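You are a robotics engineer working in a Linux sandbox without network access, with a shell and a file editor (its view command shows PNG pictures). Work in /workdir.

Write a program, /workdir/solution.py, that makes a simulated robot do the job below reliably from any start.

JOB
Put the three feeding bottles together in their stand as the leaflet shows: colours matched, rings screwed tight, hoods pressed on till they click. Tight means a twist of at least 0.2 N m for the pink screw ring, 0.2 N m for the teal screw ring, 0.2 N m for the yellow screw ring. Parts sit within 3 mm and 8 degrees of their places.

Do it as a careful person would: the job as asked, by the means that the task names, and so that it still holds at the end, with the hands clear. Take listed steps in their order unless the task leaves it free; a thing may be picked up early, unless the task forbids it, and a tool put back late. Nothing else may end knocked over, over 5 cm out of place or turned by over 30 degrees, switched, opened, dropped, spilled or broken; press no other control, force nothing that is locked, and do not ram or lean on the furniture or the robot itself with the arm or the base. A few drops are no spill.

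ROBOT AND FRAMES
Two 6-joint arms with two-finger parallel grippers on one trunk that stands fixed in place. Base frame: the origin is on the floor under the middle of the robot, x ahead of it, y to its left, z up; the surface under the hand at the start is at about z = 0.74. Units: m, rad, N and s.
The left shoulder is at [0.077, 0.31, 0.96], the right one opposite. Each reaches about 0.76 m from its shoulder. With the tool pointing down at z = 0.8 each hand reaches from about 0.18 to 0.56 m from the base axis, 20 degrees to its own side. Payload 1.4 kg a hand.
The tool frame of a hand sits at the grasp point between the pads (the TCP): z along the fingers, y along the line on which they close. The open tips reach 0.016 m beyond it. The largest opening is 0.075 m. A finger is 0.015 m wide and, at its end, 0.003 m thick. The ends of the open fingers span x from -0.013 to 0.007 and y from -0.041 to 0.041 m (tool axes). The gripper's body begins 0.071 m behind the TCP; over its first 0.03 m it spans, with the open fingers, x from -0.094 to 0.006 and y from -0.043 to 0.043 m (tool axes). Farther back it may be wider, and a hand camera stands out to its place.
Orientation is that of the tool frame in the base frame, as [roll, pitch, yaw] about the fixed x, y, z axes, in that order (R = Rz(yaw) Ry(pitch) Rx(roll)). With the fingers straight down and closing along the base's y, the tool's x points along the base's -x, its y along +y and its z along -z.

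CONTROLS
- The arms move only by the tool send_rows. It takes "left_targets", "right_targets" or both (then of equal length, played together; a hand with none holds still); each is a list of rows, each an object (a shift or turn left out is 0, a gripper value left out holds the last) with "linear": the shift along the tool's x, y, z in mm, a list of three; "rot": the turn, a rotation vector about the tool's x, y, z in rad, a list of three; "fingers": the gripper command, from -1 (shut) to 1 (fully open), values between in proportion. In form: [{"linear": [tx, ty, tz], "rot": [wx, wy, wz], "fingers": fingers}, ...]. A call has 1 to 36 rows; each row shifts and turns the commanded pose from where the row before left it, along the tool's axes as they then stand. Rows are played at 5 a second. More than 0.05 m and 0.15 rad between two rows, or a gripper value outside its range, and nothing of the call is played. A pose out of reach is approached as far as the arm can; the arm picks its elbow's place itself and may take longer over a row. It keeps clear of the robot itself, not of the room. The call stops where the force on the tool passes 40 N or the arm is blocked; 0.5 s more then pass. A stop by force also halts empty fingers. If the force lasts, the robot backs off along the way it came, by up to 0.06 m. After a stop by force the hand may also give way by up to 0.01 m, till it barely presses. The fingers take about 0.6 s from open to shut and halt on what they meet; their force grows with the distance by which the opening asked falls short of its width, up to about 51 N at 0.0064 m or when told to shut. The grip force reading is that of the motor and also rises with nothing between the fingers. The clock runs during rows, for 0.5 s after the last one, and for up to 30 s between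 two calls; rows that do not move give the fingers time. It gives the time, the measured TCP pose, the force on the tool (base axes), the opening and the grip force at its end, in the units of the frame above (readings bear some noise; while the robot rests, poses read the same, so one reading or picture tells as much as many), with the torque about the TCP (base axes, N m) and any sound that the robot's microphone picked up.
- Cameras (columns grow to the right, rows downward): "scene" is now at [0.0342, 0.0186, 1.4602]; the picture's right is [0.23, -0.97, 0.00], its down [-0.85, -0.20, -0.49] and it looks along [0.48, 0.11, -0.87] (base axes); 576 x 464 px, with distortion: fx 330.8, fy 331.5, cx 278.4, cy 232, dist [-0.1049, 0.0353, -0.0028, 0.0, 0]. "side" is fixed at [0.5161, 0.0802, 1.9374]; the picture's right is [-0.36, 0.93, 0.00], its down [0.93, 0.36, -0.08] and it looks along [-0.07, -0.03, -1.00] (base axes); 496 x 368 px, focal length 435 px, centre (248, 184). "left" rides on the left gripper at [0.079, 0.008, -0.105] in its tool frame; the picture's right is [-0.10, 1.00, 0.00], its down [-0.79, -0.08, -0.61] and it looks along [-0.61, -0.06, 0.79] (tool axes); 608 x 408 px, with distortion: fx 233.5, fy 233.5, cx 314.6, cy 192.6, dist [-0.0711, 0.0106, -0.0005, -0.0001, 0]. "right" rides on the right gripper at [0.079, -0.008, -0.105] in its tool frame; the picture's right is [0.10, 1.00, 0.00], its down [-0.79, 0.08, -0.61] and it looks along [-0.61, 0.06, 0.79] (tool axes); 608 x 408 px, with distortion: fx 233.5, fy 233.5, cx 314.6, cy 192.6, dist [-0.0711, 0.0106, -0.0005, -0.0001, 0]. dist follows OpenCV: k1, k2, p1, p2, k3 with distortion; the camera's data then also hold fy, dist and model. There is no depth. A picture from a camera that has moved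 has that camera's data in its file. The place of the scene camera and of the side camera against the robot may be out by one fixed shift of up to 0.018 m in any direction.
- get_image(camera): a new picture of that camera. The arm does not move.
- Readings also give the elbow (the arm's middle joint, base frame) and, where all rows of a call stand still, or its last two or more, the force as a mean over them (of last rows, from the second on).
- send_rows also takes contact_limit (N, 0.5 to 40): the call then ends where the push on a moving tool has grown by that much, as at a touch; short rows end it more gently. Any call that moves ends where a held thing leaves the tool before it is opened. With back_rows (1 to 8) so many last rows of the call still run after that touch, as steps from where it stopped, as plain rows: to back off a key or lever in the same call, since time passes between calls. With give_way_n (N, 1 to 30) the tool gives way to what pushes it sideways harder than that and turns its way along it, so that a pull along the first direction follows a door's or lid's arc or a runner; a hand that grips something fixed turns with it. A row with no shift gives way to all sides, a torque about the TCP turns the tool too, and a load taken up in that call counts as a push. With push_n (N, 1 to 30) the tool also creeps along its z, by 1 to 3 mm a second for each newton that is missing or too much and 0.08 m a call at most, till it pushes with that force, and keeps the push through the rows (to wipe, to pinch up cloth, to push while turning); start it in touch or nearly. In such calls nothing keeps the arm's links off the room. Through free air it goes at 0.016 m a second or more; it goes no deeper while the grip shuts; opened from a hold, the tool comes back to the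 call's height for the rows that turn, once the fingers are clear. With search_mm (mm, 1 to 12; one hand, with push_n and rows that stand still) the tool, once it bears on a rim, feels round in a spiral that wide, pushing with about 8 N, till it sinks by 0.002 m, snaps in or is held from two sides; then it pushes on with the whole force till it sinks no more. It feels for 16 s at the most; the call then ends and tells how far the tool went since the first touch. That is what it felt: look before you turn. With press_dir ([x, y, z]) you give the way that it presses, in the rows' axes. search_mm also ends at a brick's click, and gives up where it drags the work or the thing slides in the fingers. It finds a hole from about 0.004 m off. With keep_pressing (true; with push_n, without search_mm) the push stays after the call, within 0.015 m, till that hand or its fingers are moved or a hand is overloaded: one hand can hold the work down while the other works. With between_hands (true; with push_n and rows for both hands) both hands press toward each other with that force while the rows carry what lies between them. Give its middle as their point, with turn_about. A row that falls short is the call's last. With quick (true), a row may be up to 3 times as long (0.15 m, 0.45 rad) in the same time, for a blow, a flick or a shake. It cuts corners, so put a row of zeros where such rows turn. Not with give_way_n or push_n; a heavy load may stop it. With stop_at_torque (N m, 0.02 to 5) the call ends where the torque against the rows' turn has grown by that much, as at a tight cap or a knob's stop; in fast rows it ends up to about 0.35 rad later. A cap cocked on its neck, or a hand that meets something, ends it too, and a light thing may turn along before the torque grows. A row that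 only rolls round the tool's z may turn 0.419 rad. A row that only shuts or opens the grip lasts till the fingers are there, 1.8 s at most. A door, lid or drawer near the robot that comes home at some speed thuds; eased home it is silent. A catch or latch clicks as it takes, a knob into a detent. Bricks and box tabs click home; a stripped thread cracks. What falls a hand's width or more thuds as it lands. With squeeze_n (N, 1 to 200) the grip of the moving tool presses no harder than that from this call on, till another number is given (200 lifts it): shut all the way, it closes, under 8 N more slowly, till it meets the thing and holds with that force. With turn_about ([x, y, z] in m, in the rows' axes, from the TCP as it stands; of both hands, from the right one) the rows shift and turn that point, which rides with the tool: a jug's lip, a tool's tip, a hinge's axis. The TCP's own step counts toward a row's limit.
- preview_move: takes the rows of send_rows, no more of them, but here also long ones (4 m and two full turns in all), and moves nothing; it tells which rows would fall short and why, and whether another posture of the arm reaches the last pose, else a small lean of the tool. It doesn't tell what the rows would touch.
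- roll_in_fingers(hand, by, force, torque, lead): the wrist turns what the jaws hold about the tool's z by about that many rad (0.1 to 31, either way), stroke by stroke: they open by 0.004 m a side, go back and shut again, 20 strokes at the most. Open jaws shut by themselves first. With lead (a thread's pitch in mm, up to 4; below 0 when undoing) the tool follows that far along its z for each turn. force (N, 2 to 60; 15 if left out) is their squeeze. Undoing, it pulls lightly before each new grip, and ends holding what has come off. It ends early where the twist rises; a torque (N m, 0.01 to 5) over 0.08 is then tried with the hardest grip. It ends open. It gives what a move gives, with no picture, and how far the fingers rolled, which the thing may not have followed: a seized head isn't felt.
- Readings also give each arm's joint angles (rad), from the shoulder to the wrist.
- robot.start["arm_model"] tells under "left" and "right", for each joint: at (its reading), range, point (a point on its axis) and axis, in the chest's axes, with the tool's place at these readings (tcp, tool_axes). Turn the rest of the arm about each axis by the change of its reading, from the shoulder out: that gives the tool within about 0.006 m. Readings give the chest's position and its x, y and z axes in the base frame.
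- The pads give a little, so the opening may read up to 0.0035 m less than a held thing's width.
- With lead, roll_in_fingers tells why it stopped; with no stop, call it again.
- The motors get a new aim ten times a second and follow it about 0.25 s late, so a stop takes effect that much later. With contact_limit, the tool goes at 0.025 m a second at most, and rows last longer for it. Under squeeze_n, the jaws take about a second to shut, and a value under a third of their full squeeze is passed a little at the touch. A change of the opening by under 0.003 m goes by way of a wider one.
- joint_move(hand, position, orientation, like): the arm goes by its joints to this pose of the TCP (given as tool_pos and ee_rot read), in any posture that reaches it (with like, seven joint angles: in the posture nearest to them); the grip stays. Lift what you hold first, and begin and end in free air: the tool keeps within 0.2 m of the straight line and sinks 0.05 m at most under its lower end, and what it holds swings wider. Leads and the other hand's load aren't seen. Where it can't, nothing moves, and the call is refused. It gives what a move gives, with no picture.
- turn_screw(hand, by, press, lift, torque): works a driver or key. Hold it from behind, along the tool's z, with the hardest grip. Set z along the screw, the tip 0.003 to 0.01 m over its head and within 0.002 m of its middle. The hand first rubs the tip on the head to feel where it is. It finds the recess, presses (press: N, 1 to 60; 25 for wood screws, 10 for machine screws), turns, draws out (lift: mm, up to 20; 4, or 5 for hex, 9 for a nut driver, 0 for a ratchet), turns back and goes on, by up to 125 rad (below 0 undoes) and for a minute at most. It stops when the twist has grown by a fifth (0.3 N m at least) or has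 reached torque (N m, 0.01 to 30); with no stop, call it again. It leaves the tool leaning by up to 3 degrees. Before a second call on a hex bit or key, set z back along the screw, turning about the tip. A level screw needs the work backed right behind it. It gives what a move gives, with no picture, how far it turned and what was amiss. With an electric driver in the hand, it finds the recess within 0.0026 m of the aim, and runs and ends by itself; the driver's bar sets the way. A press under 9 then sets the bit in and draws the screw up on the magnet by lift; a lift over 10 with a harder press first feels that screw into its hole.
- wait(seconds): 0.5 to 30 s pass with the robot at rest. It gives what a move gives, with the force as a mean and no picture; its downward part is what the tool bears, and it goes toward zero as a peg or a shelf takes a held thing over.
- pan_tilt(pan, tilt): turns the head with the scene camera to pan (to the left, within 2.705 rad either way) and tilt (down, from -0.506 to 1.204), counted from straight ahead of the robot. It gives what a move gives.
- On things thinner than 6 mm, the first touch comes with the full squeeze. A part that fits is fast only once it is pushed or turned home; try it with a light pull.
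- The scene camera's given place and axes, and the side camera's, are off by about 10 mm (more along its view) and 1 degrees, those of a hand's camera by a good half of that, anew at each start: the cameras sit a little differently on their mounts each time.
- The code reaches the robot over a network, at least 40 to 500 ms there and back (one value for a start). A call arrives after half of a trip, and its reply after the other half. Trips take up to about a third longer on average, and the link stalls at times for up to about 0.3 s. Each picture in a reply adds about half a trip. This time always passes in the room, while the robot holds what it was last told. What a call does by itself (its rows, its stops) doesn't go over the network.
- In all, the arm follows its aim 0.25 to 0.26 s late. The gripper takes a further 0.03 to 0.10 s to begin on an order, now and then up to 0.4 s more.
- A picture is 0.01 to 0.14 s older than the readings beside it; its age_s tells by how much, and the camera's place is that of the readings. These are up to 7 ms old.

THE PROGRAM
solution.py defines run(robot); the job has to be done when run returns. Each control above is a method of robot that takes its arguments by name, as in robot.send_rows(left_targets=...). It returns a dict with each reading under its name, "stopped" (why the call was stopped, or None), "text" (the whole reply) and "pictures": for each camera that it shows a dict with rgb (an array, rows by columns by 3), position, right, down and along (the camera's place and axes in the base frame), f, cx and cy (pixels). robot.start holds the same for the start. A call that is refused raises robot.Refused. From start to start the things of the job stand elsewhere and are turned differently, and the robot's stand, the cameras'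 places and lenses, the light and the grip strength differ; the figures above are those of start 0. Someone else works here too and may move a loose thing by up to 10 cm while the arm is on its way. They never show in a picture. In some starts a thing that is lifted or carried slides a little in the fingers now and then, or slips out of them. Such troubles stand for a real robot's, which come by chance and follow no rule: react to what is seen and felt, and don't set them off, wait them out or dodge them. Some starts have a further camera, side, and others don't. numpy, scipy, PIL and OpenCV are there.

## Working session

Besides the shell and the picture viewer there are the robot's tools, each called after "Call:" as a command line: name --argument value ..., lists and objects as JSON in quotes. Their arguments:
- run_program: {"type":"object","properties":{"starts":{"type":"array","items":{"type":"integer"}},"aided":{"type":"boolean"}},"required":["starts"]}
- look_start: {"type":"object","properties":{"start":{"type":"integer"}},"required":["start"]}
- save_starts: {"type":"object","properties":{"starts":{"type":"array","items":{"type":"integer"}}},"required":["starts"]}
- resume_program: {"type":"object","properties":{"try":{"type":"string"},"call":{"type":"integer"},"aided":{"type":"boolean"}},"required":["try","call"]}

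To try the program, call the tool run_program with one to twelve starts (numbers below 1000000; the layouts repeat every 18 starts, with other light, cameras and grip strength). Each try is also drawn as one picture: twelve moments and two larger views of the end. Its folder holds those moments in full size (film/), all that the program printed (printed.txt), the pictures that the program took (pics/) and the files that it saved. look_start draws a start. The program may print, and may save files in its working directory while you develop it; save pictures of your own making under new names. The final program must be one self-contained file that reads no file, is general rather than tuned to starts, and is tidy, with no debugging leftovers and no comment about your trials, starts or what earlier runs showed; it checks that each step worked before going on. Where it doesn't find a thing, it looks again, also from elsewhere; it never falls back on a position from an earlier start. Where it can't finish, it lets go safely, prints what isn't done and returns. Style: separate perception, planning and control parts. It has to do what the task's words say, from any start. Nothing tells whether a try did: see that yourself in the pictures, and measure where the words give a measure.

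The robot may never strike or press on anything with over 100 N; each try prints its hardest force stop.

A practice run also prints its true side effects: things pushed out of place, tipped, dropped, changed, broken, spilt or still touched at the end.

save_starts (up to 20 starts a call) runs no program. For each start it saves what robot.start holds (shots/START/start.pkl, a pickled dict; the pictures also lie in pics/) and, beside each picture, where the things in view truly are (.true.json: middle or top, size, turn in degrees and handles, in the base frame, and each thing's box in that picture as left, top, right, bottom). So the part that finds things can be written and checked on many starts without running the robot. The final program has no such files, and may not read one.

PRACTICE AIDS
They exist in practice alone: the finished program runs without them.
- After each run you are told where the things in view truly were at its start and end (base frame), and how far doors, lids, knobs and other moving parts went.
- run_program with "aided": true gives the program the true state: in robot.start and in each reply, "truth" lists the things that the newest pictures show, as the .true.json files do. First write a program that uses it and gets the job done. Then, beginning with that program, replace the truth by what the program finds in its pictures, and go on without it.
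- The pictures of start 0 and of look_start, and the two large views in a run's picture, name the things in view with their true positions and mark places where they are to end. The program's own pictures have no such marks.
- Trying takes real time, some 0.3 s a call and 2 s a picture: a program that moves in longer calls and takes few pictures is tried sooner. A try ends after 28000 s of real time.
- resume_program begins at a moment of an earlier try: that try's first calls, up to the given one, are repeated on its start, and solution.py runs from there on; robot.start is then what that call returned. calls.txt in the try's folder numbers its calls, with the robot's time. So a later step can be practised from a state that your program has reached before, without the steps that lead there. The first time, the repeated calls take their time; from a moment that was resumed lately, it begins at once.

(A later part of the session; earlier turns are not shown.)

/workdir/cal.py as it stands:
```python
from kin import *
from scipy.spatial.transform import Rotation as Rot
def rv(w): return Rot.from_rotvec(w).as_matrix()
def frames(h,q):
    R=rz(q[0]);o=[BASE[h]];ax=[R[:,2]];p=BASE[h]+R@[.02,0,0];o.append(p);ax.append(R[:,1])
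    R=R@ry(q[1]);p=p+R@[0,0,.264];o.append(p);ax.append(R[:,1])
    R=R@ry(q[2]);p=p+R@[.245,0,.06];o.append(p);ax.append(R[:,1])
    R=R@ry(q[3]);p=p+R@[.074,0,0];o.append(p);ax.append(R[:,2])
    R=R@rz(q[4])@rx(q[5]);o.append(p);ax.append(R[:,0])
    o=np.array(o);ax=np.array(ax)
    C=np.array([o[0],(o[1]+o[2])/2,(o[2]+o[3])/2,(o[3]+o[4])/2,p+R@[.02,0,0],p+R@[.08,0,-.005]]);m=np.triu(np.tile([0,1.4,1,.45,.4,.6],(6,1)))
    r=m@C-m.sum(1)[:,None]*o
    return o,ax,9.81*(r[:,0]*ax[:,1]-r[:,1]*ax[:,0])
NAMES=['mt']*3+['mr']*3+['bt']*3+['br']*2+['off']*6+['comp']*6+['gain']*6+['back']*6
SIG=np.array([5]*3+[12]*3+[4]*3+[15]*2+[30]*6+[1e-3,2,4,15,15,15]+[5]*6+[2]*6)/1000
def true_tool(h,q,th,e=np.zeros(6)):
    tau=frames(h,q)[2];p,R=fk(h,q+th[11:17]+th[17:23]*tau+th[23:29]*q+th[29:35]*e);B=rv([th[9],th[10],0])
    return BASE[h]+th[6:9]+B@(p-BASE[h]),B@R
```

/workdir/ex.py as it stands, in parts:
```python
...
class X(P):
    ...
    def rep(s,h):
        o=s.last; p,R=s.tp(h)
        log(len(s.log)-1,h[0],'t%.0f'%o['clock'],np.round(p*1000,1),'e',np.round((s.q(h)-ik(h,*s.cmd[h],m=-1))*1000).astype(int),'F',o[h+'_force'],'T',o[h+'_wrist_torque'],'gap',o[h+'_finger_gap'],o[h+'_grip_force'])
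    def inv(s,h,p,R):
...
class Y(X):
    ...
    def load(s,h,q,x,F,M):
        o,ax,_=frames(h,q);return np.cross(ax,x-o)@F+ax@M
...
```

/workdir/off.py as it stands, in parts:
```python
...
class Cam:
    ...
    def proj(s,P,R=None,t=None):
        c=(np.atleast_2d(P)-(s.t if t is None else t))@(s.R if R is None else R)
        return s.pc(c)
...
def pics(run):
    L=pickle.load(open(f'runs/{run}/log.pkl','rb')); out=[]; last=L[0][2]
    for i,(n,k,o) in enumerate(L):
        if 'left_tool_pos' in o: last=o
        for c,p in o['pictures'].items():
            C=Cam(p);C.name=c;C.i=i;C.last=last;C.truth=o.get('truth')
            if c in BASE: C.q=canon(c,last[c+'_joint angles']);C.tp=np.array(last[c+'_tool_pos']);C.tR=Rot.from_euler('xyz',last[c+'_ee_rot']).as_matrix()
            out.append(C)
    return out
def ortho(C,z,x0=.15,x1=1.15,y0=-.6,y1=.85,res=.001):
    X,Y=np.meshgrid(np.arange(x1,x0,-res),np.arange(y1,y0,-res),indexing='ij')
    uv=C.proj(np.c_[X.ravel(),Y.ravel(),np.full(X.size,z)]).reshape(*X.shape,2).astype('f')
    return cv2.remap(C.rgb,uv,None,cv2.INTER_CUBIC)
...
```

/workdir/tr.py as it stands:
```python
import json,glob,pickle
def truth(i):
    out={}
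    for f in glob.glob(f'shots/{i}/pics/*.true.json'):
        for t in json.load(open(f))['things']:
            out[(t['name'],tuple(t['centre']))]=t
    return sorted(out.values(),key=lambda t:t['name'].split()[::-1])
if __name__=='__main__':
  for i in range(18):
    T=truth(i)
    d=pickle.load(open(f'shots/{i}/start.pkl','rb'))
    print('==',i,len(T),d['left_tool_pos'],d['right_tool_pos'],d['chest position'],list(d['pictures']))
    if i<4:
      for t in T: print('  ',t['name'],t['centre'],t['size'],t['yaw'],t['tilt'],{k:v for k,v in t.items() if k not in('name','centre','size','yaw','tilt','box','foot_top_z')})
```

Call:
run_program --starts '[27,28,29,30,31,32,33,34,35]' --aided true

```text
start 27: the program ran to its end; ended at 63 s after 44 calls; force stops 0; side effects: none; picture: runs/032_start27/film.png
truly, at the start (base frame, m): white bottle stand middle [0.555, 0.125, 0.754], turned -90.0 degrees; pink feeding bottle middle [0.786, 0.408, 0.802], turned -12.0 degrees; pink handle collar middle [0.679, 0.586, 0.767], turned 121.0 degrees; vent straw middle [0.609, -0.118, 0.761], turned -9.0 degrees; teat middle [0.341, 0.158, 0.76], turned 45.0 degrees; teal feeding bottle middle [0.647, 0.28, 0.802], turned 5.0 degrees; teal handle collar middle [0.415, 0.585, 0.769], turned 86.0 degrees; vent straw middle [0.742, -0.203, 0.753], turned 161.0 degrees; teat middle [0.615, -0.415, 0.76], turned 90.0 degrees; yellow feeding bottle middle [0.447, 0.18, 0.802], turned 137.0 degrees; yellow handle collar middle [0.53, 0.507, 0.775], turned -90.0 degrees; vent straw middle [0.475, -0.151, 0.757], turned 6.0 degrees; teat middle [0.508, -0.417, 0.76], turned 73.0 degrees; pink screw ring middle [0.427, -0.02, 0.75], turned 135.0 degrees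; pink teat hood middle [0.435, -0.44, 0.766], turned -86.0 degrees; teal screw ring middle [0.412, -0.135, 0.754], turned -90.0 degrees
truly, at the end (base frame, m): white bottle stand middle [0.555, 0.125, 0.754], turned -90.0 degrees; pink feeding bottle middle [0.786, 0.408, 0.802], turned -12.0 degrees; pink handle collar middle [0.679, 0.586, 0.767], turned 121.0 degrees; vent straw middle [0.609, -0.118, 0.761], turned -9.0 degrees; teat middle [0.341, 0.158, 0.76], turned 45.0 degrees; teal feeding bottle middle [0.647, 0.28, 0.802], turned 5.0 degrees; teal handle collar middle [0.415, 0.585, 0.769], turned 86.0 degrees; vent straw middle [0.742, -0.203, 0.753], turned 161.0 degrees; teat middle [0.615, -0.415, 0.76], turned 90.0 degrees; yellow feeding bottle middle [0.447, 0.18, 0.802], turned 137.0 degrees; yellow handle collar middle [0.53, 0.507, 0.775], turned -90.0 degrees; vent straw middle [0.475, -0.151, 0.757], turned 6.0 degrees; teat middle [0.508, -0.417, 0.76], turned 73.0 degrees; pink screw ring middle [0.427, -0.02, 0.75], turned 135.0 degrees; pink teat hood middle [0.435, -0.44, 0.766], turned -86.0 degrees; teal screw ring middle [0.412, -0.135, 0.754], turned -90.0 degrees

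start 28: the program ran to its end; ended at 63 s after 44 calls; force stops 0; side effects: none; picture: runs/032_start28/film.png
truly, at the start (base frame, m): white bottle stand middle [0.37, 0.21, 0.754], turned -19.0 degrees; pink feeding bottle middle [0.38, 0.49, 0.806], turned -90.0 degrees; pink handle collar middle [0.526, 0.63, 0.769], turned -36.0 degrees; vent straw middle [0.318, 0.044, 0.753], turned -104.0 degrees; teat middle [0.577, -0.351, 0.76], turned 124.0 degrees; teal feeding bottle middle [0.485, 0.357, 0.802], turned -83.0 degrees; teal handle collar middle [0.246, 0.668, 0.767], turned 54.0 degrees; vent straw middle [0.477, 0.032, 0.758], turned 150.0 degrees; teat middle [0.429, -0.347, 0.76], turned -91.0 degrees; yellow feeding bottle middle [0.332, 0.366, 0.802], turned -121.0 degrees; yellow handle collar middle [0.38, 0.607, 0.775], turned -90.0 degrees; vent straw middle [0.529, -0.13, 0.76], turned 3.0 degrees; teat middle [0.342, -0.211, 0.764], turned -90.0 degrees; pink screw ring middle [0.262, -0.211, 0.754], turned -90.0 degrees; pink teat hood middle [0.701, -0.047, 0.766], turned -74.0 degrees; teal screw ring middle [0.388, 0.045, 0.75], turned 180.0 degrees
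truly, at the end (base frame, m): white bottle stand middle [0.37, 0.21, 0.754], turned -19.0 degrees; pink feeding bottle middle [0.38, 0.49, 0.806], turned -90.0 degrees; pink handle collar middle [0.526, 0.63, 0.769], turned -36.0 degrees; vent straw middle [0.318, 0.044, 0.753], turned -104.0 degrees; teat middle [0.577, -0.351, 0.76], turned 124.0 degrees; teal feeding bottle middle [0.485, 0.357, 0.802], turned -83.0 degrees; teal handle collar middle [0.246, 0.668, 0.767], turned 54.0 degrees; vent straw middle [0.477, 0.032, 0.758], turned 150.0 degrees; teat middle [0.429, -0.347, 0.76], turned -91.0 degrees; yellow feeding bottle middle [0.332, 0.366, 0.802], turned -121.0 degrees; yellow handle collar middle [0.38, 0.607, 0.775], turned -90.0 degrees; vent straw middle [0.529, -0.13, 0.76], turned 3.0 degrees; teat middle [0.342, -0.211, 0.764], turned -90.0 degrees; pink screw ring middle [0.262, -0.211, 0.754], turned -90.0 degrees; pink teat hood middle [0.701, -0.047, 0.766], turned -74.0 degrees; teal screw ring middle [0.388, 0.045, 0.75], turned 180.0 degrees

start 29: the program ran to its end; ended at 78 s after 44 calls; force stops 0; side effects: none; picture: runs/032_start29/film.png
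truly, at the start (base frame, m): white bottle stand middle [0.478, 0.187, 0.754], turned 101.0 degrees; pink feeding bottle middle [0.45, 0.5, 0.806], turned -178.0 degrees; pink handle collar middle [0.435, 0.609, 0.771], turned 177.0 degrees; vent straw middle [0.342, -0.075, 0.761], turned -13.0 degrees; teat middle [0.298, -0.352, 0.76], turned -88.0 degrees; teal feeding bottle middle [0.285, 0.322, 0.802], turned -11.0 degrees; teal handle collar middle [0.303, 0.623, 0.769], turned -32.0 degrees; vent straw middle [0.556, -0.14, 0.755], turned -103.0 degrees; teat middle [0.627, -0.291, 0.76], turned 122.0 degrees; yellow feeding bottle middle [0.284, 0.225, 0.802], turned 40.0 degrees; yellow handle collar middle [0.683, 0.469, 0.767], turned 79.0 degrees; vent straw middle [0.474, -0.365, 0.753], turned 179.0 degrees; teat middle [0.361, 0.038, 0.76], turned -104.0 degrees; pink screw ring middle [0.262, -0.261, 0.754], turned -90.0 degrees; pink teat hood middle [0.421, -0.173, 0.77], turned -90.0 degrees; teal screw ring middle [0.274, 0.064, 0.75], turned -4.0 degrees
truly, at the end (base frame, m): white bottle stand middle [0.478, 0.187, 0.754], turned 101.0 degrees; pink feeding bottle middle [0.45, 0.5, 0.806], turned -178.0 degrees; pink handle collar middle [0.435, 0.609, 0.771], turned 177.0 degrees; vent straw middle [0.342, -0.075, 0.761], turned -13.0 degrees; teat middle [0.298, -0.352, 0.76], turned -88.0 degrees; teal feeding bottle middle [0.285, 0.322, 0.802], turned -11.0 degrees; teal handle collar middle [0.303, 0.623, 0.769], turned -32.0 degrees; vent straw middle [0.556, -0.14, 0.755], turned -103.0 degrees; teat middle [0.627, -0.291, 0.76], turned 122.0 degrees; yellow feeding bottle middle [0.284, 0.225, 0.802], turned 40.0 degrees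; yellow handle collar middle [0.683, 0.469, 0.767], turned 79.0 degrees; vent straw middle [0.474, -0.365, 0.753], turned 179.0 degrees; teat middle [0.361, 0.038, 0.76], turned -104.0 degrees; pink screw ring middle [0.262, -0.261, 0.754], turned -90.0 degrees; pink teat hood middle [0.421, -0.173, 0.77], turned -90.0 degrees; teal screw ring middle [0.274, 0.064, 0.75], turned -4.0 degrees

start 30: the program ran to its end; ended at 59 s after 44 calls; force stops 0; side effects: none; picture: runs/032_start30/film.png
truly, at the start (base frame, m): white bottle stand middle [0.455, 0.175, 0.754], turned -90.0 degrees; pink feeding bottle middle [0.282, 0.344, 0.802], turned 118.0 degrees; pink handle collar middle [0.54, 0.456, 0.76], turned -1.0 degrees; vent straw middle [0.342, -0.062, 0.757], turned 83.0 degrees; teat middle [0.546, 0.061, 0.76], turned -41.0 degrees; teal feeding bottle middle [0.266, 0.256, 0.802], turned -11.0 degrees; teal handle collar middle [0.282, 0.622, 0.756], turned 148.0 degrees; vent straw middle [0.369, -0.311, 0.758], turned 55.0 degrees; teat middle [0.656, -0.195, 0.76], turned 107.0 degrees; yellow feeding bottle middle [0.367, 0.362, 0.802], turned -80.0 degrees; yellow handle collar middle [0.43, 0.557, 0.775], turned -90.0 degrees; vent straw middle [0.51, -0.359, 0.753], turned -112.0 degrees; teat middle [0.71, -0.336, 0.76], turned 34.0 degrees; pink screw ring middle [0.312, -0.261, 0.754], turned -90.0 degrees; pink teat hood middle [0.471, -0.173, 0.77], turned -90.0 degrees; teal screw ring middle [0.33, 0.086, 0.75], turned -56.0 degrees
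truly, at the end (base frame, m): white bottle stand middle [0.455, 0.175, 0.754], turned -90.0 degrees; pink feeding bottle middle [0.282, 0.344, 0.802], turned 118.0 degrees; pink handle collar middle [0.54, 0.456, 0.76], turned -1.0 degrees; vent straw middle [0.342, -0.062, 0.757], turned 83.0 degrees; teat middle [0.546, 0.061, 0.76], turned -41.0 degrees; teal feeding bottle middle [0.266, 0.256, 0.802], turned -11.0 degrees; teal handle collar middle [0.282, 0.622, 0.756], turned 148.0 degrees; vent straw middle [0.369, -0.311, 0.758], turned 55.0 degrees; teat middle [0.656, -0.195, 0.76], turned 107.0 degrees; yellow feeding bottle middle [0.367, 0.362, 0.802], turned -80.0 degrees; yellow handle collar middle [0.43, 0.557, 0.775], turned -90.0 degrees; vent straw middle [0.51, -0.359, 0.753], turned -112.0 degrees; teat middle [0.71, -0.336, 0.76], turned 34.0 degrees; pink screw ring middle [0.312, -0.261, 0.754], turned -90.0 degrees; pink teat hood middle [0.471, -0.173, 0.77], turned -90.0 degrees; teal screw ring middle [0.33, 0.086, 0.75], turned -56.0 degrees

start 31: the program ran to its end; ended at 64 s after 44 calls; force stops 0; side effects: none; picture: runs/032_start31/film.png
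truly, at the start (base frame, m): white bottle stand middle [0.505, 0.125, 0.754], turned -90.0 degrees; pink feeding bottle middle [0.39, 0.243, 0.802], turned 143.0 degrees; pink handle collar middle [0.572, 0.507, 0.775], turned -90.0 degrees; vent straw middle [0.599, 0.124, 0.753], turned -40.0 degrees; teat middle [0.416, -0.039, 0.76], turned 61.0 degrees; teal feeding bottle middle [0.682, 0.498, 0.802], turned -68.0 degrees; teal handle collar middle [0.343, 0.371, 0.769], turned 53.0 degrees; vent straw middle [0.569, -0.195, 0.757], turned -24.0 degrees; teat middle [0.436, -0.192, 0.764], turned 26.0 degrees; yellow feeding bottle middle [0.616, 0.302, 0.802], turned 145.0 degrees; yellow handle collar middle [0.48, 0.507, 0.775], turned -90.0 degrees; vent straw middle [0.581, -0.075, 0.758], turned 159.0 degrees; teat middle [0.405, -0.461, 0.76], turned 175.0 degrees; pink screw ring middle [0.362, -0.311, 0.754], turned -90.0 degrees; pink teat hood middle [0.667, -0.405, 0.766], turned 178.0 degrees; teal screw ring middle [0.343, 0.117, 0.75], turned -93.0 degrees
truly, at the end (base frame, m): white bottle stand middle [0.505, 0.125, 0.754], turned -90.0 degrees; pink feeding bottle middle [0.39, 0.243, 0.802], turned 143.0 degrees; pink handle collar middle [0.572, 0.507, 0.775], turned -90.0 degrees; vent straw middle [0.599, 0.124, 0.753], turned -40.0 degrees; teat middle [0.416, -0.039, 0.76], turned 61.0 degrees; teal feeding bottle middle [0.682, 0.498, 0.802], turned -68.0 degrees; teal handle collar middle [0.343, 0.371, 0.769], turned 53.0 degrees; vent straw middle [0.569, -0.195, 0.757], turned -24.0 degrees; teat middle [0.436, -0.192, 0.764], turned 26.0 degrees; yellow feeding bottle middle [0.616, 0.302, 0.802], turned 145.0 degrees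; yellow handle collar middle [0.48, 0.507, 0.775], turned -90.0 degrees; vent straw middle [0.581, -0.075, 0.758], turned 159.0 degrees; teat middle [0.405, -0.461, 0.76], turned 175.0 degrees; pink screw ring middle [0.362, -0.311, 0.754], turned -90.0 degrees; pink teat hood middle [0.667, -0.405, 0.766], turned 178.0 degrees; teal screw ring middle [0.343, 0.117, 0.75], turned -93.0 degrees

start 32: the program ran to its end; ended at 59 s after 44 calls; force stops 0; side effects: none; picture: runs/032_start32/film.png
truly, at the start (base frame, m): white bottle stand middle [0.455, 0.125, 0.754], turned -90.0 degrees; pink feeding bottle middle [0.644, 0.374, 0.802], turned 0.0 degrees; pink handle collar middle [0.522, 0.507, 0.775], turned -90.0 degrees; vent straw middle [0.336, -0.011, 0.753], turned -149.0 degrees; teat middle [0.554, -0.017, 0.76], turned 16.0 degrees; teal feeding bottle middle [0.522, 0.39, 0.806], turned -90.0 degrees; teal handle collar middle [0.325, 0.181, 0.767], turned -43.0 degrees; vent straw middle [0.641, -0.27, 0.753], turned -147.0 degrees; teat middle [0.392, -0.223, 0.764], turned -90.0 degrees; yellow feeding bottle middle [0.353, 0.448, 0.806], turned 101.0 degrees; yellow handle collar middle [0.272, 0.419, 0.767], turned 95.0 degrees; vent straw middle [0.529, -0.387, 0.753], turned -61.0 degrees; teat middle [0.697, -0.321, 0.76], turned -131.0 degrees; pink screw ring middle [0.428, -0.398, 0.75], turned -156.0 degrees; pink teat hood middle [0.643, -0.171, 0.766], turned 26.0 degrees; teal screw ring middle [0.257, -0.05, 0.75], turned 91.0 degrees
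truly, at the end (base frame, m): white bottle stand middle [0.455, 0.125, 0.754], turned -90.0 degrees; pink feeding bottle middle [0.644, 0.374, 0.802], turned 0.0 degrees; pink handle collar middle [0.522, 0.507, 0.775], turned -90.0 degrees; vent straw middle [0.336, -0.011, 0.753], turned -149.0 degrees; teat middle [0.554, -0.017, 0.76], turned 16.0 degrees; teal feeding bottle middle [0.522, 0.39, 0.806], turned -90.0 degrees; teal handle collar middle [0.325, 0.181, 0.767], turned -43.0 degrees; vent straw middle [0.641, -0.27, 0.753], turned -147.0 degrees; teat middle [0.392, -0.223, 0.764], turned -90.0 degrees; yellow feeding bottle middle [0.353, 0.448, 0.806], turned 101.0 degrees; yellow handle collar middle [0.272, 0.419, 0.767], turned 95.0 degrees; vent straw middle [0.529, -0.387, 0.753], turned -61.0 degrees; teat middle [0.697, -0.321, 0.76], turned -131.0 degrees; pink screw ring middle [0.428, -0.398, 0.75], turned -156.0 degrees; pink teat hood middle [0.643, -0.171, 0.766], turned 26.0 degrees; teal screw ring middle [0.257, -0.05, 0.75], turned 91.0 degrees

start 33: the program ran to its end; ended at 60 s after 44 calls; force stops 0; side effects: none; picture: runs/032_start33/film.png
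truly, at the start (base frame, m): white bottle stand middle [0.455, 0.175, 0.754], turned -90.0 degrees; pink feeding bottle middle [0.43, 0.44, 0.806], turned -90.0 degrees; pink handle collar middle [0.574, 0.624, 0.767], turned -50.0 degrees; vent straw middle [0.477, -0.323, 0.753], turned 66.0 degrees; teat middle [0.748, -0.087, 0.76], turned 116.0 degrees; teal feeding bottle middle [0.331, 0.304, 0.802], turned -161.0 degrees; teal handle collar middle [0.413, 0.627, 0.769], turned -105.0 degrees; vent straw middle [0.288, 0.004, 0.753], turned -76.0 degrees; teat middle [0.412, -0.173, 0.764], turned -90.0 degrees; yellow feeding bottle middle [0.338, 0.44, 0.806], turned -90.0 degrees; yellow handle collar middle [0.555, 0.34, 0.767], turned 91.0 degrees; vent straw middle [0.755, -0.111, 0.753], turned -110.0 degrees; teat middle [0.241, -0.266, 0.76], turned -122.0 degrees; pink screw ring middle [0.291, -0.375, 0.75], turned -5.0 degrees; pink teat hood middle [0.491, -0.173, 0.77], turned -90.0 degrees; teal screw ring middle [0.302, 0.178, 0.75], turned 10.0 degrees
truly, at the end (base frame, m): white bottle stand middle [0.455, 0.175, 0.754], turned -90.0 degrees; pink feeding bottle middle [0.43, 0.44, 0.806], turned -90.0 degrees; pink handle collar middle [0.574, 0.624, 0.767], turned -50.0 degrees; vent straw middle [0.477, -0.323, 0.753], turned 66.0 degrees; teat middle [0.748, -0.087, 0.76], turned 116.0 degrees; teal feeding bottle middle [0.331, 0.304, 0.802], turned -161.0 degrees; teal handle collar middle [0.413, 0.627, 0.769], turned -105.0 degrees; vent straw middle [0.288, 0.004, 0.753], turned -76.0 degrees; teat middle [0.412, -0.173, 0.764], turned -90.0 degrees; yellow feeding bottle middle [0.338, 0.44, 0.806], turned -90.0 degrees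; yellow handle collar middle [0.555, 0.34, 0.767], turned 91.0 degrees; vent straw middle [0.755, -0.111, 0.753], turned -110.0 degrees; teat middle [0.241, -0.266, 0.76], turned -122.0 degrees; pink screw ring middle [0.291, -0.375, 0.75], turned -5.0 degrees; pink teat hood middle [0.491, -0.173, 0.77], turned -90.0 degrees; teal screw ring middle [0.302, 0.178, 0.75], turned 10.0 degrees

start 34: the program ran to its end; ended at 61 s after 44 calls; force stops 0; side effects: none; picture: runs/032_start34/film.png
truly, at the start (base frame, m): white bottle stand middle [0.521, 0.068, 0.754], turned -95.0 degrees; pink feeding bottle middle [0.405, 0.243, 0.802], turned -84.0 degrees; pink handle collar middle [0.701, 0.417, 0.769], turned -6.0 degrees; vent straw middle [0.634, 0.026, 0.753], turned 86.0 degrees; teat middle [0.413, -0.106, 0.76], turned 6.0 degrees; teal feeding bottle middle [0.349, 0.421, 0.802], turned -9.0 degrees; teal handle collar middle [0.436, 0.462, 0.775], turned -90.0 degrees; vent straw middle [0.671, -0.439, 0.753], turned -56.0 degrees; teat middle [0.506, -0.457, 0.76], turned -68.0 degrees; yellow feeding bottle middle [0.379, 0.149, 0.802], turned -67.0 degrees; yellow handle collar middle [0.528, 0.462, 0.775], turned -90.0 degrees; vent straw middle [0.71, -0.403, 0.753], turned -75.0 degrees; teat middle [0.739, -0.248, 0.76], turned 112.0 degrees; pink screw ring middle [0.382, -0.433, 0.75], turned -16.0 degrees; pink teat hood middle [0.571, -0.273, 0.77], turned -90.0 degrees; teal screw ring middle [0.398, -0.033, 0.75], turned -11.0 degrees
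truly, at the end (base frame, m): white bottle stand middle [0.521, 0.068, 0.754], turned -95.0 degrees; pink feeding bottle middle [0.405, 0.243, 0.802], turned -84.0 degrees; pink handle collar middle [0.701, 0.417, 0.769], turned -6.0 degrees; vent straw middle [0.634, 0.026, 0.753], turned 86.0 degrees; teat middle [0.413, -0.106, 0.76], turned 6.0 degrees; teal feeding bottle middle [0.349, 0.421, 0.802], turned -9.0 degrees; teal handle collar middle [0.436, 0.462, 0.775], turned -90.0 degrees; vent straw middle [0.671, -0.439, 0.753], turned -56.0 degrees; teat middle [0.506, -0.457, 0.76], turned -68.0 degrees; yellow feeding bottle middle [0.379, 0.149, 0.802], turned -67.0 degrees; yellow handle collar middle [0.528, 0.462, 0.775], turned -90.0 degrees; vent straw middle [0.71, -0.403, 0.753], turned -75.0 degrees; teat middle [0.739, -0.248, 0.76], turned 112.0 degrees; pink screw ring middle [0.382, -0.433, 0.75], turned -16.0 degrees; pink teat hood middle [0.571, -0.273, 0.77], turned -90.0 degrees; teal screw ring middle [0.398, -0.033, 0.75], turned -11.0 degrees

start 35: the program ran to its end; ended at 65 s after 44 calls; force stops 0; side effects: none; picture: runs/032_start35/film.png
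truly, at the start (base frame, m): white bottle stand middle [0.494, 0.15, 0.754], turned -91.0 degrees; pink feeding bottle middle [0.593, 0.139, 0.802], turned -82.0 degrees; pink handle collar middle [0.658, 0.567, 0.756], turned -26.0 degrees; vent straw middle [0.554, -0.098, 0.758], turned 2.0 degrees; teat middle [0.712, -0.357, 0.76], turned 121.0 degrees; teal feeding bottle middle [0.626, 0.3, 0.802], turned -124.0 degrees; teal handle collar middle [0.325, 0.587, 0.767], turned -164.0 degrees; vent straw middle [0.675, -0.212, 0.753], turned 164.0 degrees; teat middle [0.309, -0.034, 0.76], turned 101.0 degrees; yellow feeding bottle middle [0.37, 0.178, 0.802], turned 159.0 degrees; yellow handle collar middle [0.529, 0.579, 0.769], turned 93.0 degrees; vent straw middle [0.56, -0.426, 0.753], turned 154.0 degrees; teat middle [0.442, -0.311, 0.764], turned -90.0 degrees; pink screw ring middle [0.38, -0.408, 0.75], turned 163.0 degrees; pink teat hood middle [0.554, -0.275, 0.77], turned 159.0 degrees; teal screw ring middle [0.449, -0.13, 0.754], turned 22.0 degrees
truly, at the end (base frame, m): white bottle stand middle [0.494, 0.15, 0.754], turned -91.0 degrees; pink feeding bottle middle [0.593, 0.139, 0.802], turned -82.0 degrees; pink handle collar middle [0.658, 0.567, 0.756], turned -26.0 degrees; vent straw middle [0.554, -0.098, 0.758], turned 2.0 degrees; teat middle [0.712, -0.357, 0.76], turned 121.0 degrees; teal feeding bottle middle [0.626, 0.3, 0.802], turned -124.0 degrees; teal handle collar middle [0.325, 0.587, 0.767], turned -164.0 degrees; vent straw middle [0.675, -0.212, 0.753], turned 164.0 degrees; teat middle [0.309, -0.034, 0.76], turned 101.0 degrees; yellow feeding bottle middle [0.37, 0.178, 0.802], turned 159.0 degrees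; yellow handle collar middle [0.529, 0.579, 0.769], turned 93.0 degrees; vent straw middle [0.56, -0.426, 0.753], turned 154.0 degrees; teat middle [0.442, -0.311, 0.764], turned -90.0 degrees; pink screw ring middle [0.38, -0.408, 0.75], turned 163.0 degrees; pink teat hood middle [0.554, -0.275, 0.77], turned 159.0 degrees; teal screw ring middle [0.449, -0.13, 0.754], turned 22.0 degrees
```

```bash
cd /workdir; cat > dv.py <<'E'
import pickle,glob,cv2,numpy as np
from tr import truth
np.set_printoptions(precision=4,suppress=True,linewidth=170)
def replies(run):
    d=glob.glob(f'/workdir/runs/{run}')[0];L=pickle.load(open(d+'/log.pkl','rb'));last=L[0][2];out=[]
    F=sorted(f for f in glob.glob(d+'/pics/*.png') if '/000_' not in f);k=0
    for n,a,o in L[1:]:
        if 'left_tool_pos' in o: last=o
        for c,p in o['pictures'].items():
            if 'rgb' not in p: assert c in F[k];p['rgb']=cv2.imread(F[k])[...,::-1].copy();k+=1
            out.append((c,p,last,o.get('truth')))
    return out
def grid(ims,cols,out='/workdir/v/a.png',sc=1):
    ims=[cv2.resize(i,None,fx=sc,fy=sc,interpolation=cv2.INTER_AREA if sc<1 else cv2.INTER_CUBIC) for i in ims]
    H=max(i.shape[0] for i in ims);W=max(i.shape[1] for i in ims)
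    g=np.zeros(((len(ims)+cols-1)//cols*H,cols*W,3),np.uint8)
    for k,i in enumerate(ims): g[k//cols*H:k//cols*H+i.shape[0],k%cols*W:k%cols*W+i.shape[1]]=i
    cv2.imwrite(out,g[...,::-1])
E
cat > t5.py <<'E'
from dv import *
import off
ims=[]
for s in range(18,36):
    c,p,l,t=replies(f'03?_start{s}')[0]
    im=off.ortho(off.Cam(p),.74,.1,1.1,-.65,1.0,.003);cv2.putText(im,str(s-18),(3,15),0,.6,(0,0,255),2);ims.append(im)
grid(ims[:9],3);grid(ims[9:],3,'v/b.png')
E
python3 t5.py
```

```text
(no output)
```

View /workdir/v/a.png

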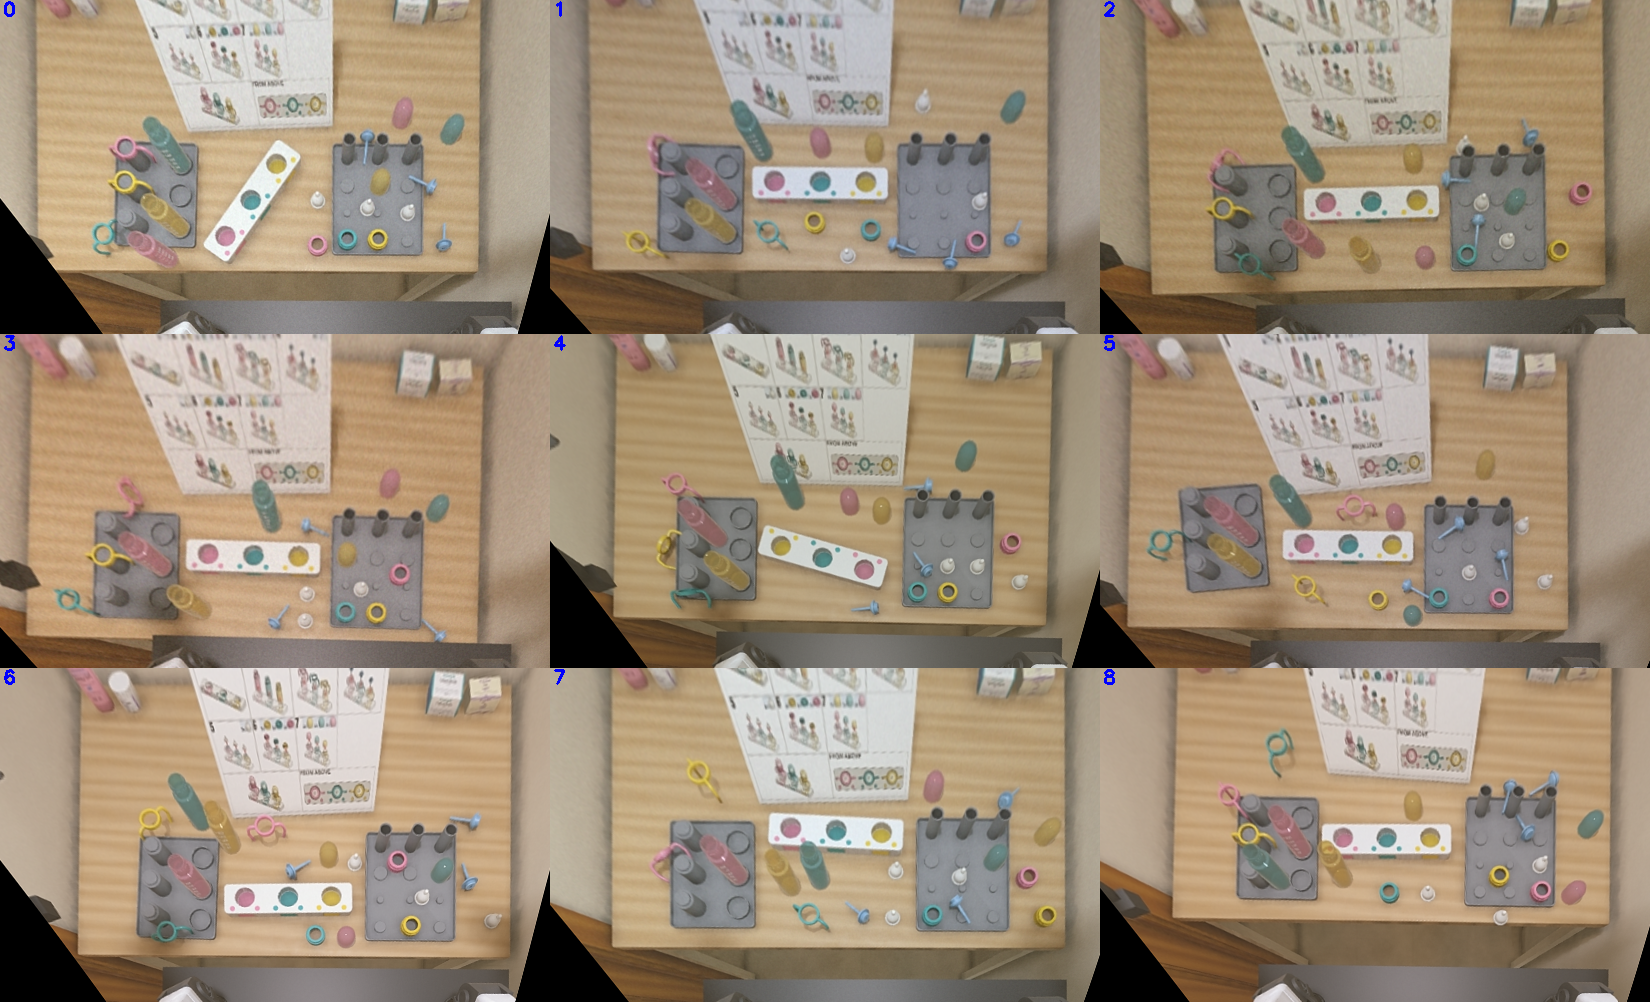

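View /workdir/v/b.png

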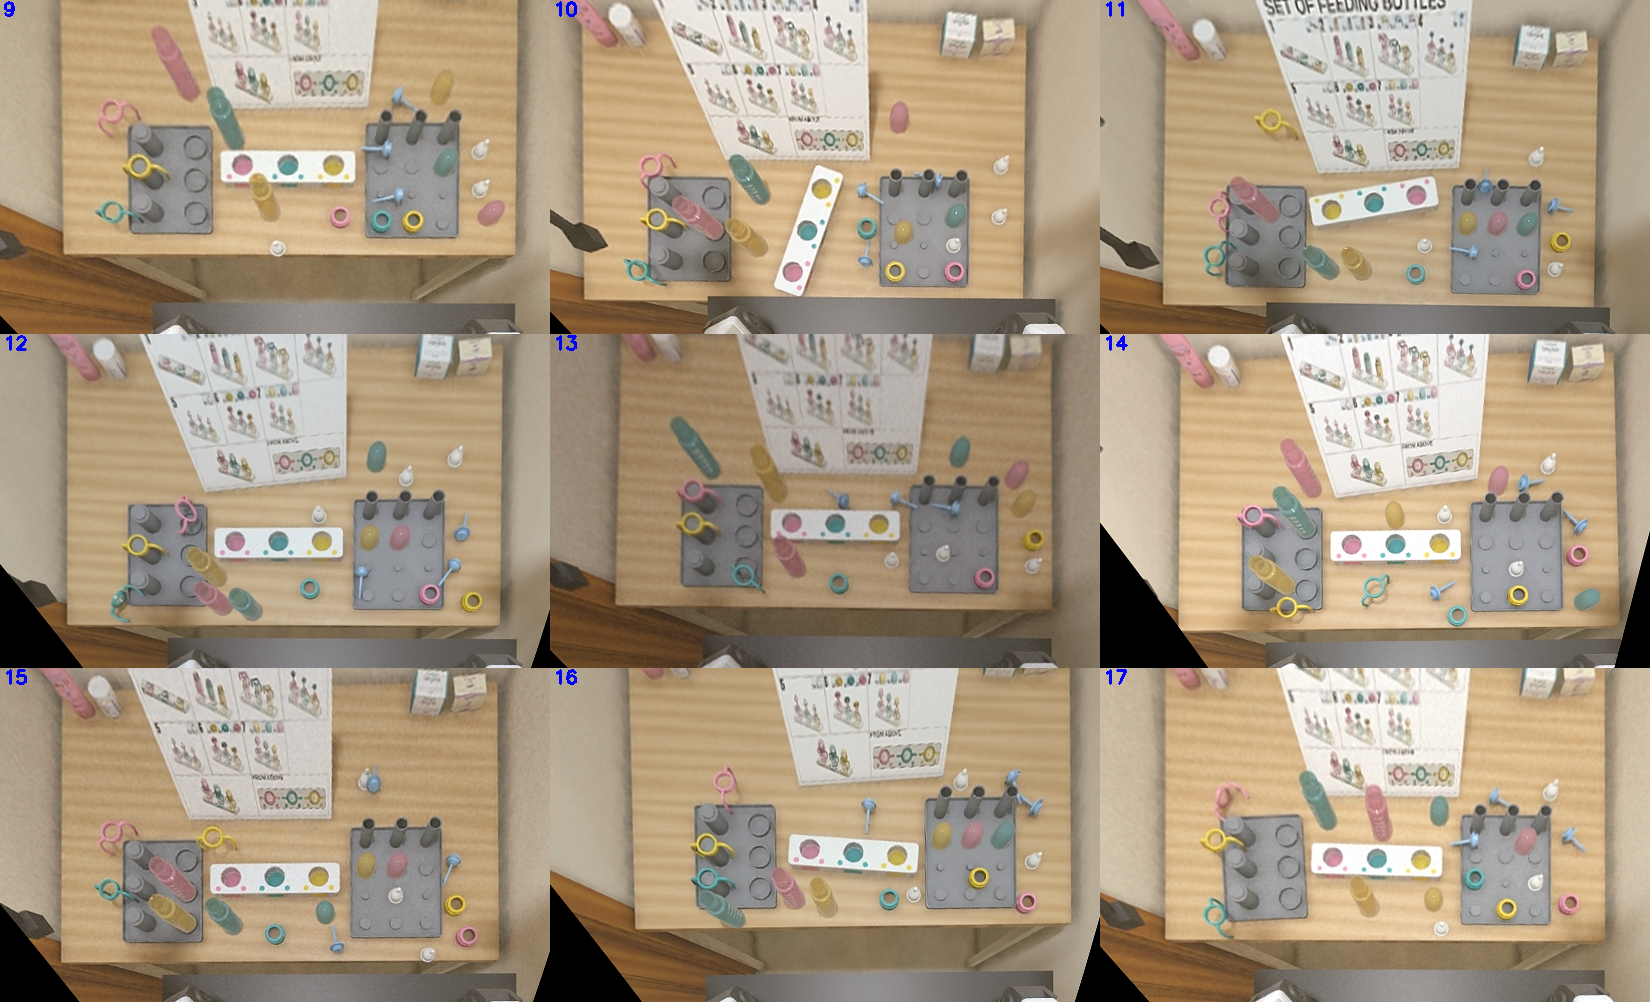

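```bash
cd /workdir && cat > t6.py <<'E'
from dv import *
import off
Hs={k:np.zeros((400,400,4)) for k in('scene','hand')};Hl=np.zeros((400,400,4));W=[]
G=np.stack(np.meshgrid(np.arange(.3,.9,.01),np.arange(-.4,.7,.01),[.74]),-1).reshape(-1,3)
for s in range(18,36):
  ws=[]
  for i,(c,p,l,t) in enumerate(replies(f'03?_start{s}')):
    if i in(1,8,9,10,17,18): continue
    C=off.Cam(p);L=np.log(cv2.GaussianBlur(p['rgb'].astype('f'),(0,0),.8)+6);a=L[...,0]-L[...,1];b=L[...,1]-L[...,2]
    u=C.proj(G);h,w=a.shape;ok=(u>0).all(1)&(u[:,0]<w-1)&(u[:,1]<h-1)&(((G-C.t)@C.R)[:,2]>.1);u=u[ok].astype(int);v=L[u[:,1],u[:,0]]
    m=(v[:,0]-v[:,2]>.33)&(v[:,0]-v[:,2]<.9)&(v[:,0]-v[:,1]>.05)&(v[:,0]-v[:,1]<.35)&(v[:,1]>4.5);v=v[m]
    wa,wb,wl=np.median(v[:,0]-v[:,1]),np.median(v[:,1]-v[:,2]),np.median(v[:,1]);ws.append((wa,wb,np.exp(wl)))
    A=np.clip((a-wa+.2+1.2)*160,0,399).astype(int);B=np.clip((b-wb+.32+.6)*160,0,399).astype(int);Lu=np.clip(100-(L[...,1]-wl)*160,0,399).astype(int)
    sl=slice(0,175) if c!='scene' else slice(130,320)
    px=np.dstack([p['rgb'],np.ones_like(a)])[sl]
    np.add.at(Hs['scene' if c=='scene' else 'hand'],(B[sl],A[sl]),px)
    if c!='scene':
        k=np.abs((b-wb+.32)-1.6*(a-wa+.2))[sl]<.15;S=np.clip((a-wa+b-wb+.52+.6)*220,0,399).astype(int);np.add.at(Hl,(Lu[sl][k],S[sl][k]),px[k])
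  ws=np.array(ws)
  if s<24: print(s,ws[0].round(2),ws[1:7].mean(0).round(2),ws[1:7].std(0).round(3),ws[7:].mean(0).round(2),ws[7:].std(0).round(3))
ims=[]
for H,(x0,y0,dx,dy) in zip([*Hs.values(),Hl],[(192,96,32,32)]*2+[(132,100,44,32)]):
    n=H[...,3:];col=H[...,:3]/np.maximum(n,1);col=col/np.maximum(col.max(2,keepdims=True),1)*255
    im=(col*np.clip(np.log1p(n)/8,0,1)**1.5).astype(np.uint8);im[y0%dy::dy,::4]=120;im[::4,x0%dx::dx]=120;im[y0,::2]=255;im[::2,x0]=255;ims.append(im)
grid(ims,3,sc=1.4)
E
python3 t6.py
```

```text
18 [  0.14   0.25 174.79] [  0.16   0.27 180.19] [0.002 0.006 4.27 ] [  0.15   0.25 180.22] [0.004 0.008 8.673]
19 [  0.14   0.22 153.18] [  0.17   0.24 158.03] [0.005 0.008 4.989] [  0.15   0.23 196.61] [0.003 0.006 5.401]
20 [  0.17   0.31 148.23] [  0.2    0.31 163.22] [0.007 0.013 7.709] [  0.15   0.29 162.33] [0.005 0.01  3.191]
21 [  0.2    0.28 159.43] [  0.19   0.27 166.86] [0.008 0.015 7.437] [  0.23   0.29 171.72] [ 0.007  0.013 12.191]
22 [  0.15   0.29 153.96] [  0.14   0.27 142.98] [0.004 0.007 2.239] [  0.16   0.3  178.63] [0.004 0.01  7.098]
23 [  0.17   0.25 150.89] [  0.16   0.24 159.12] [0.003 0.008 9.08 ] [  0.18   0.27 160.24] [0.006 0.012 9.17 ]
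```

View /workdir/v/a.png

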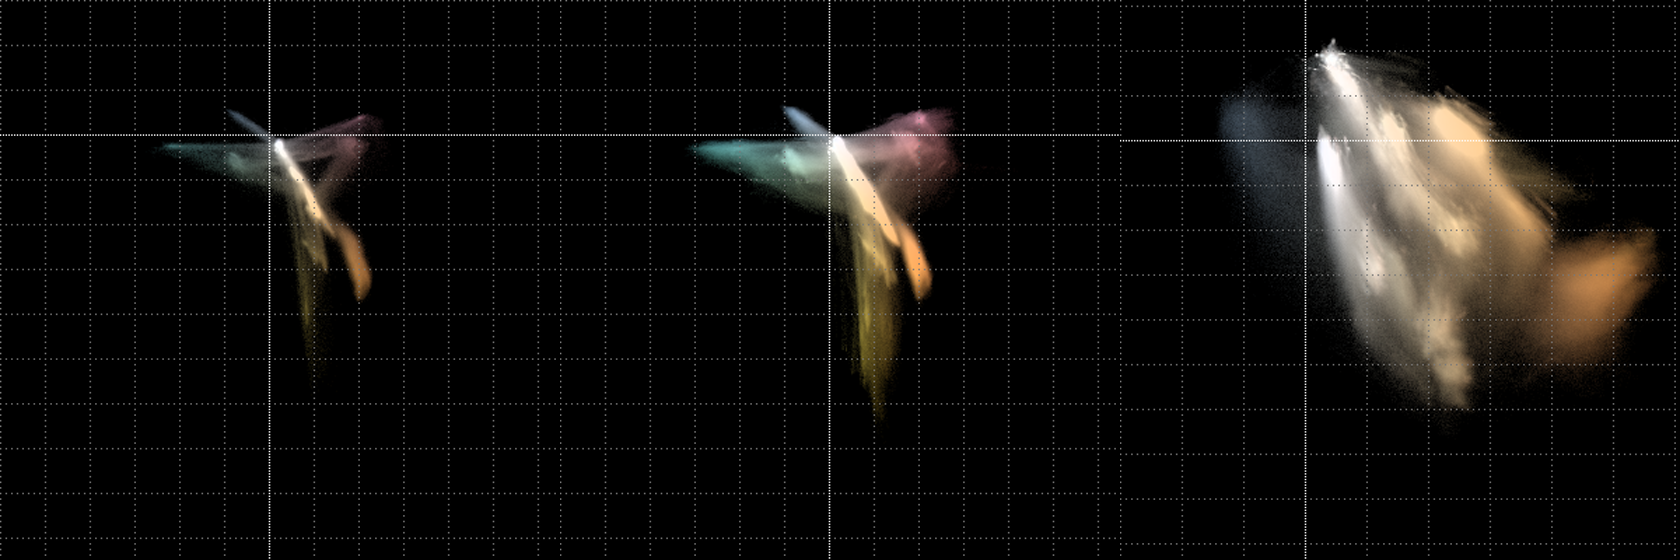

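```bash
cd /workdir && cat > t7.py <<'E'
from dv import *
import off
from cal import *
TH=pickle.load(open('th.pkl','rb'))
ims=[]
for c,p,l,t in replies('007_start14'):
    if c=='scene': continue
    o='left' if c=='right' else 'right';C=off.Cam(p);R=Rot.from_euler('xyz',l[o+'_ee_rot']).as_matrix();t=np.array(l[o+'_tool_pos'])
    u=C.proj(t+R@[-.02,0,-.07])[0].astype(int);print(c,R.T@(C.t-t),l[o+'_finger_gap'],u)
    ims.append((255*(cv2.getRectSubPix(p['rgb'],(300,260),(float(u[0]),float(max(u[1],130))))/255.)**.6).astype(np.uint8))
grid(ims,4,sc=1.3)
R=replies('03?_start32');grid([(255*(R[i][1]['rgb'][140:,100:520]/255.)**.6).astype(np.uint8) for i in(1,8)],2,'v/b.png',2)
E
python3 t7.py
```

```text
right [ 0.0388 -0.2631 -0.0076] 0.075 [249 219]
left [-0.1461  0.0364  0.0713] 0.075 [-765  321]
left [-0.1457  0.0369  0.0716] 0.075 [-789  330]
right [ 0.0375 -0.2631 -0.0087] 0.0 [250 219]
left [-0.1458  0.0371  0.0716] 0.075 [-784  331]
right [ 0.014  -0.2651 -0.0988] 0.0747 [275 140]
right [ 0.0074 -0.2874 -0.191 ] 0.0747 [291  14]
right [-0.3296 -0.0066 -0.1927] 0.0747 [313  26]
right [-0.2882  0.0126 -0.1017] 0.0747 [317 143]
```

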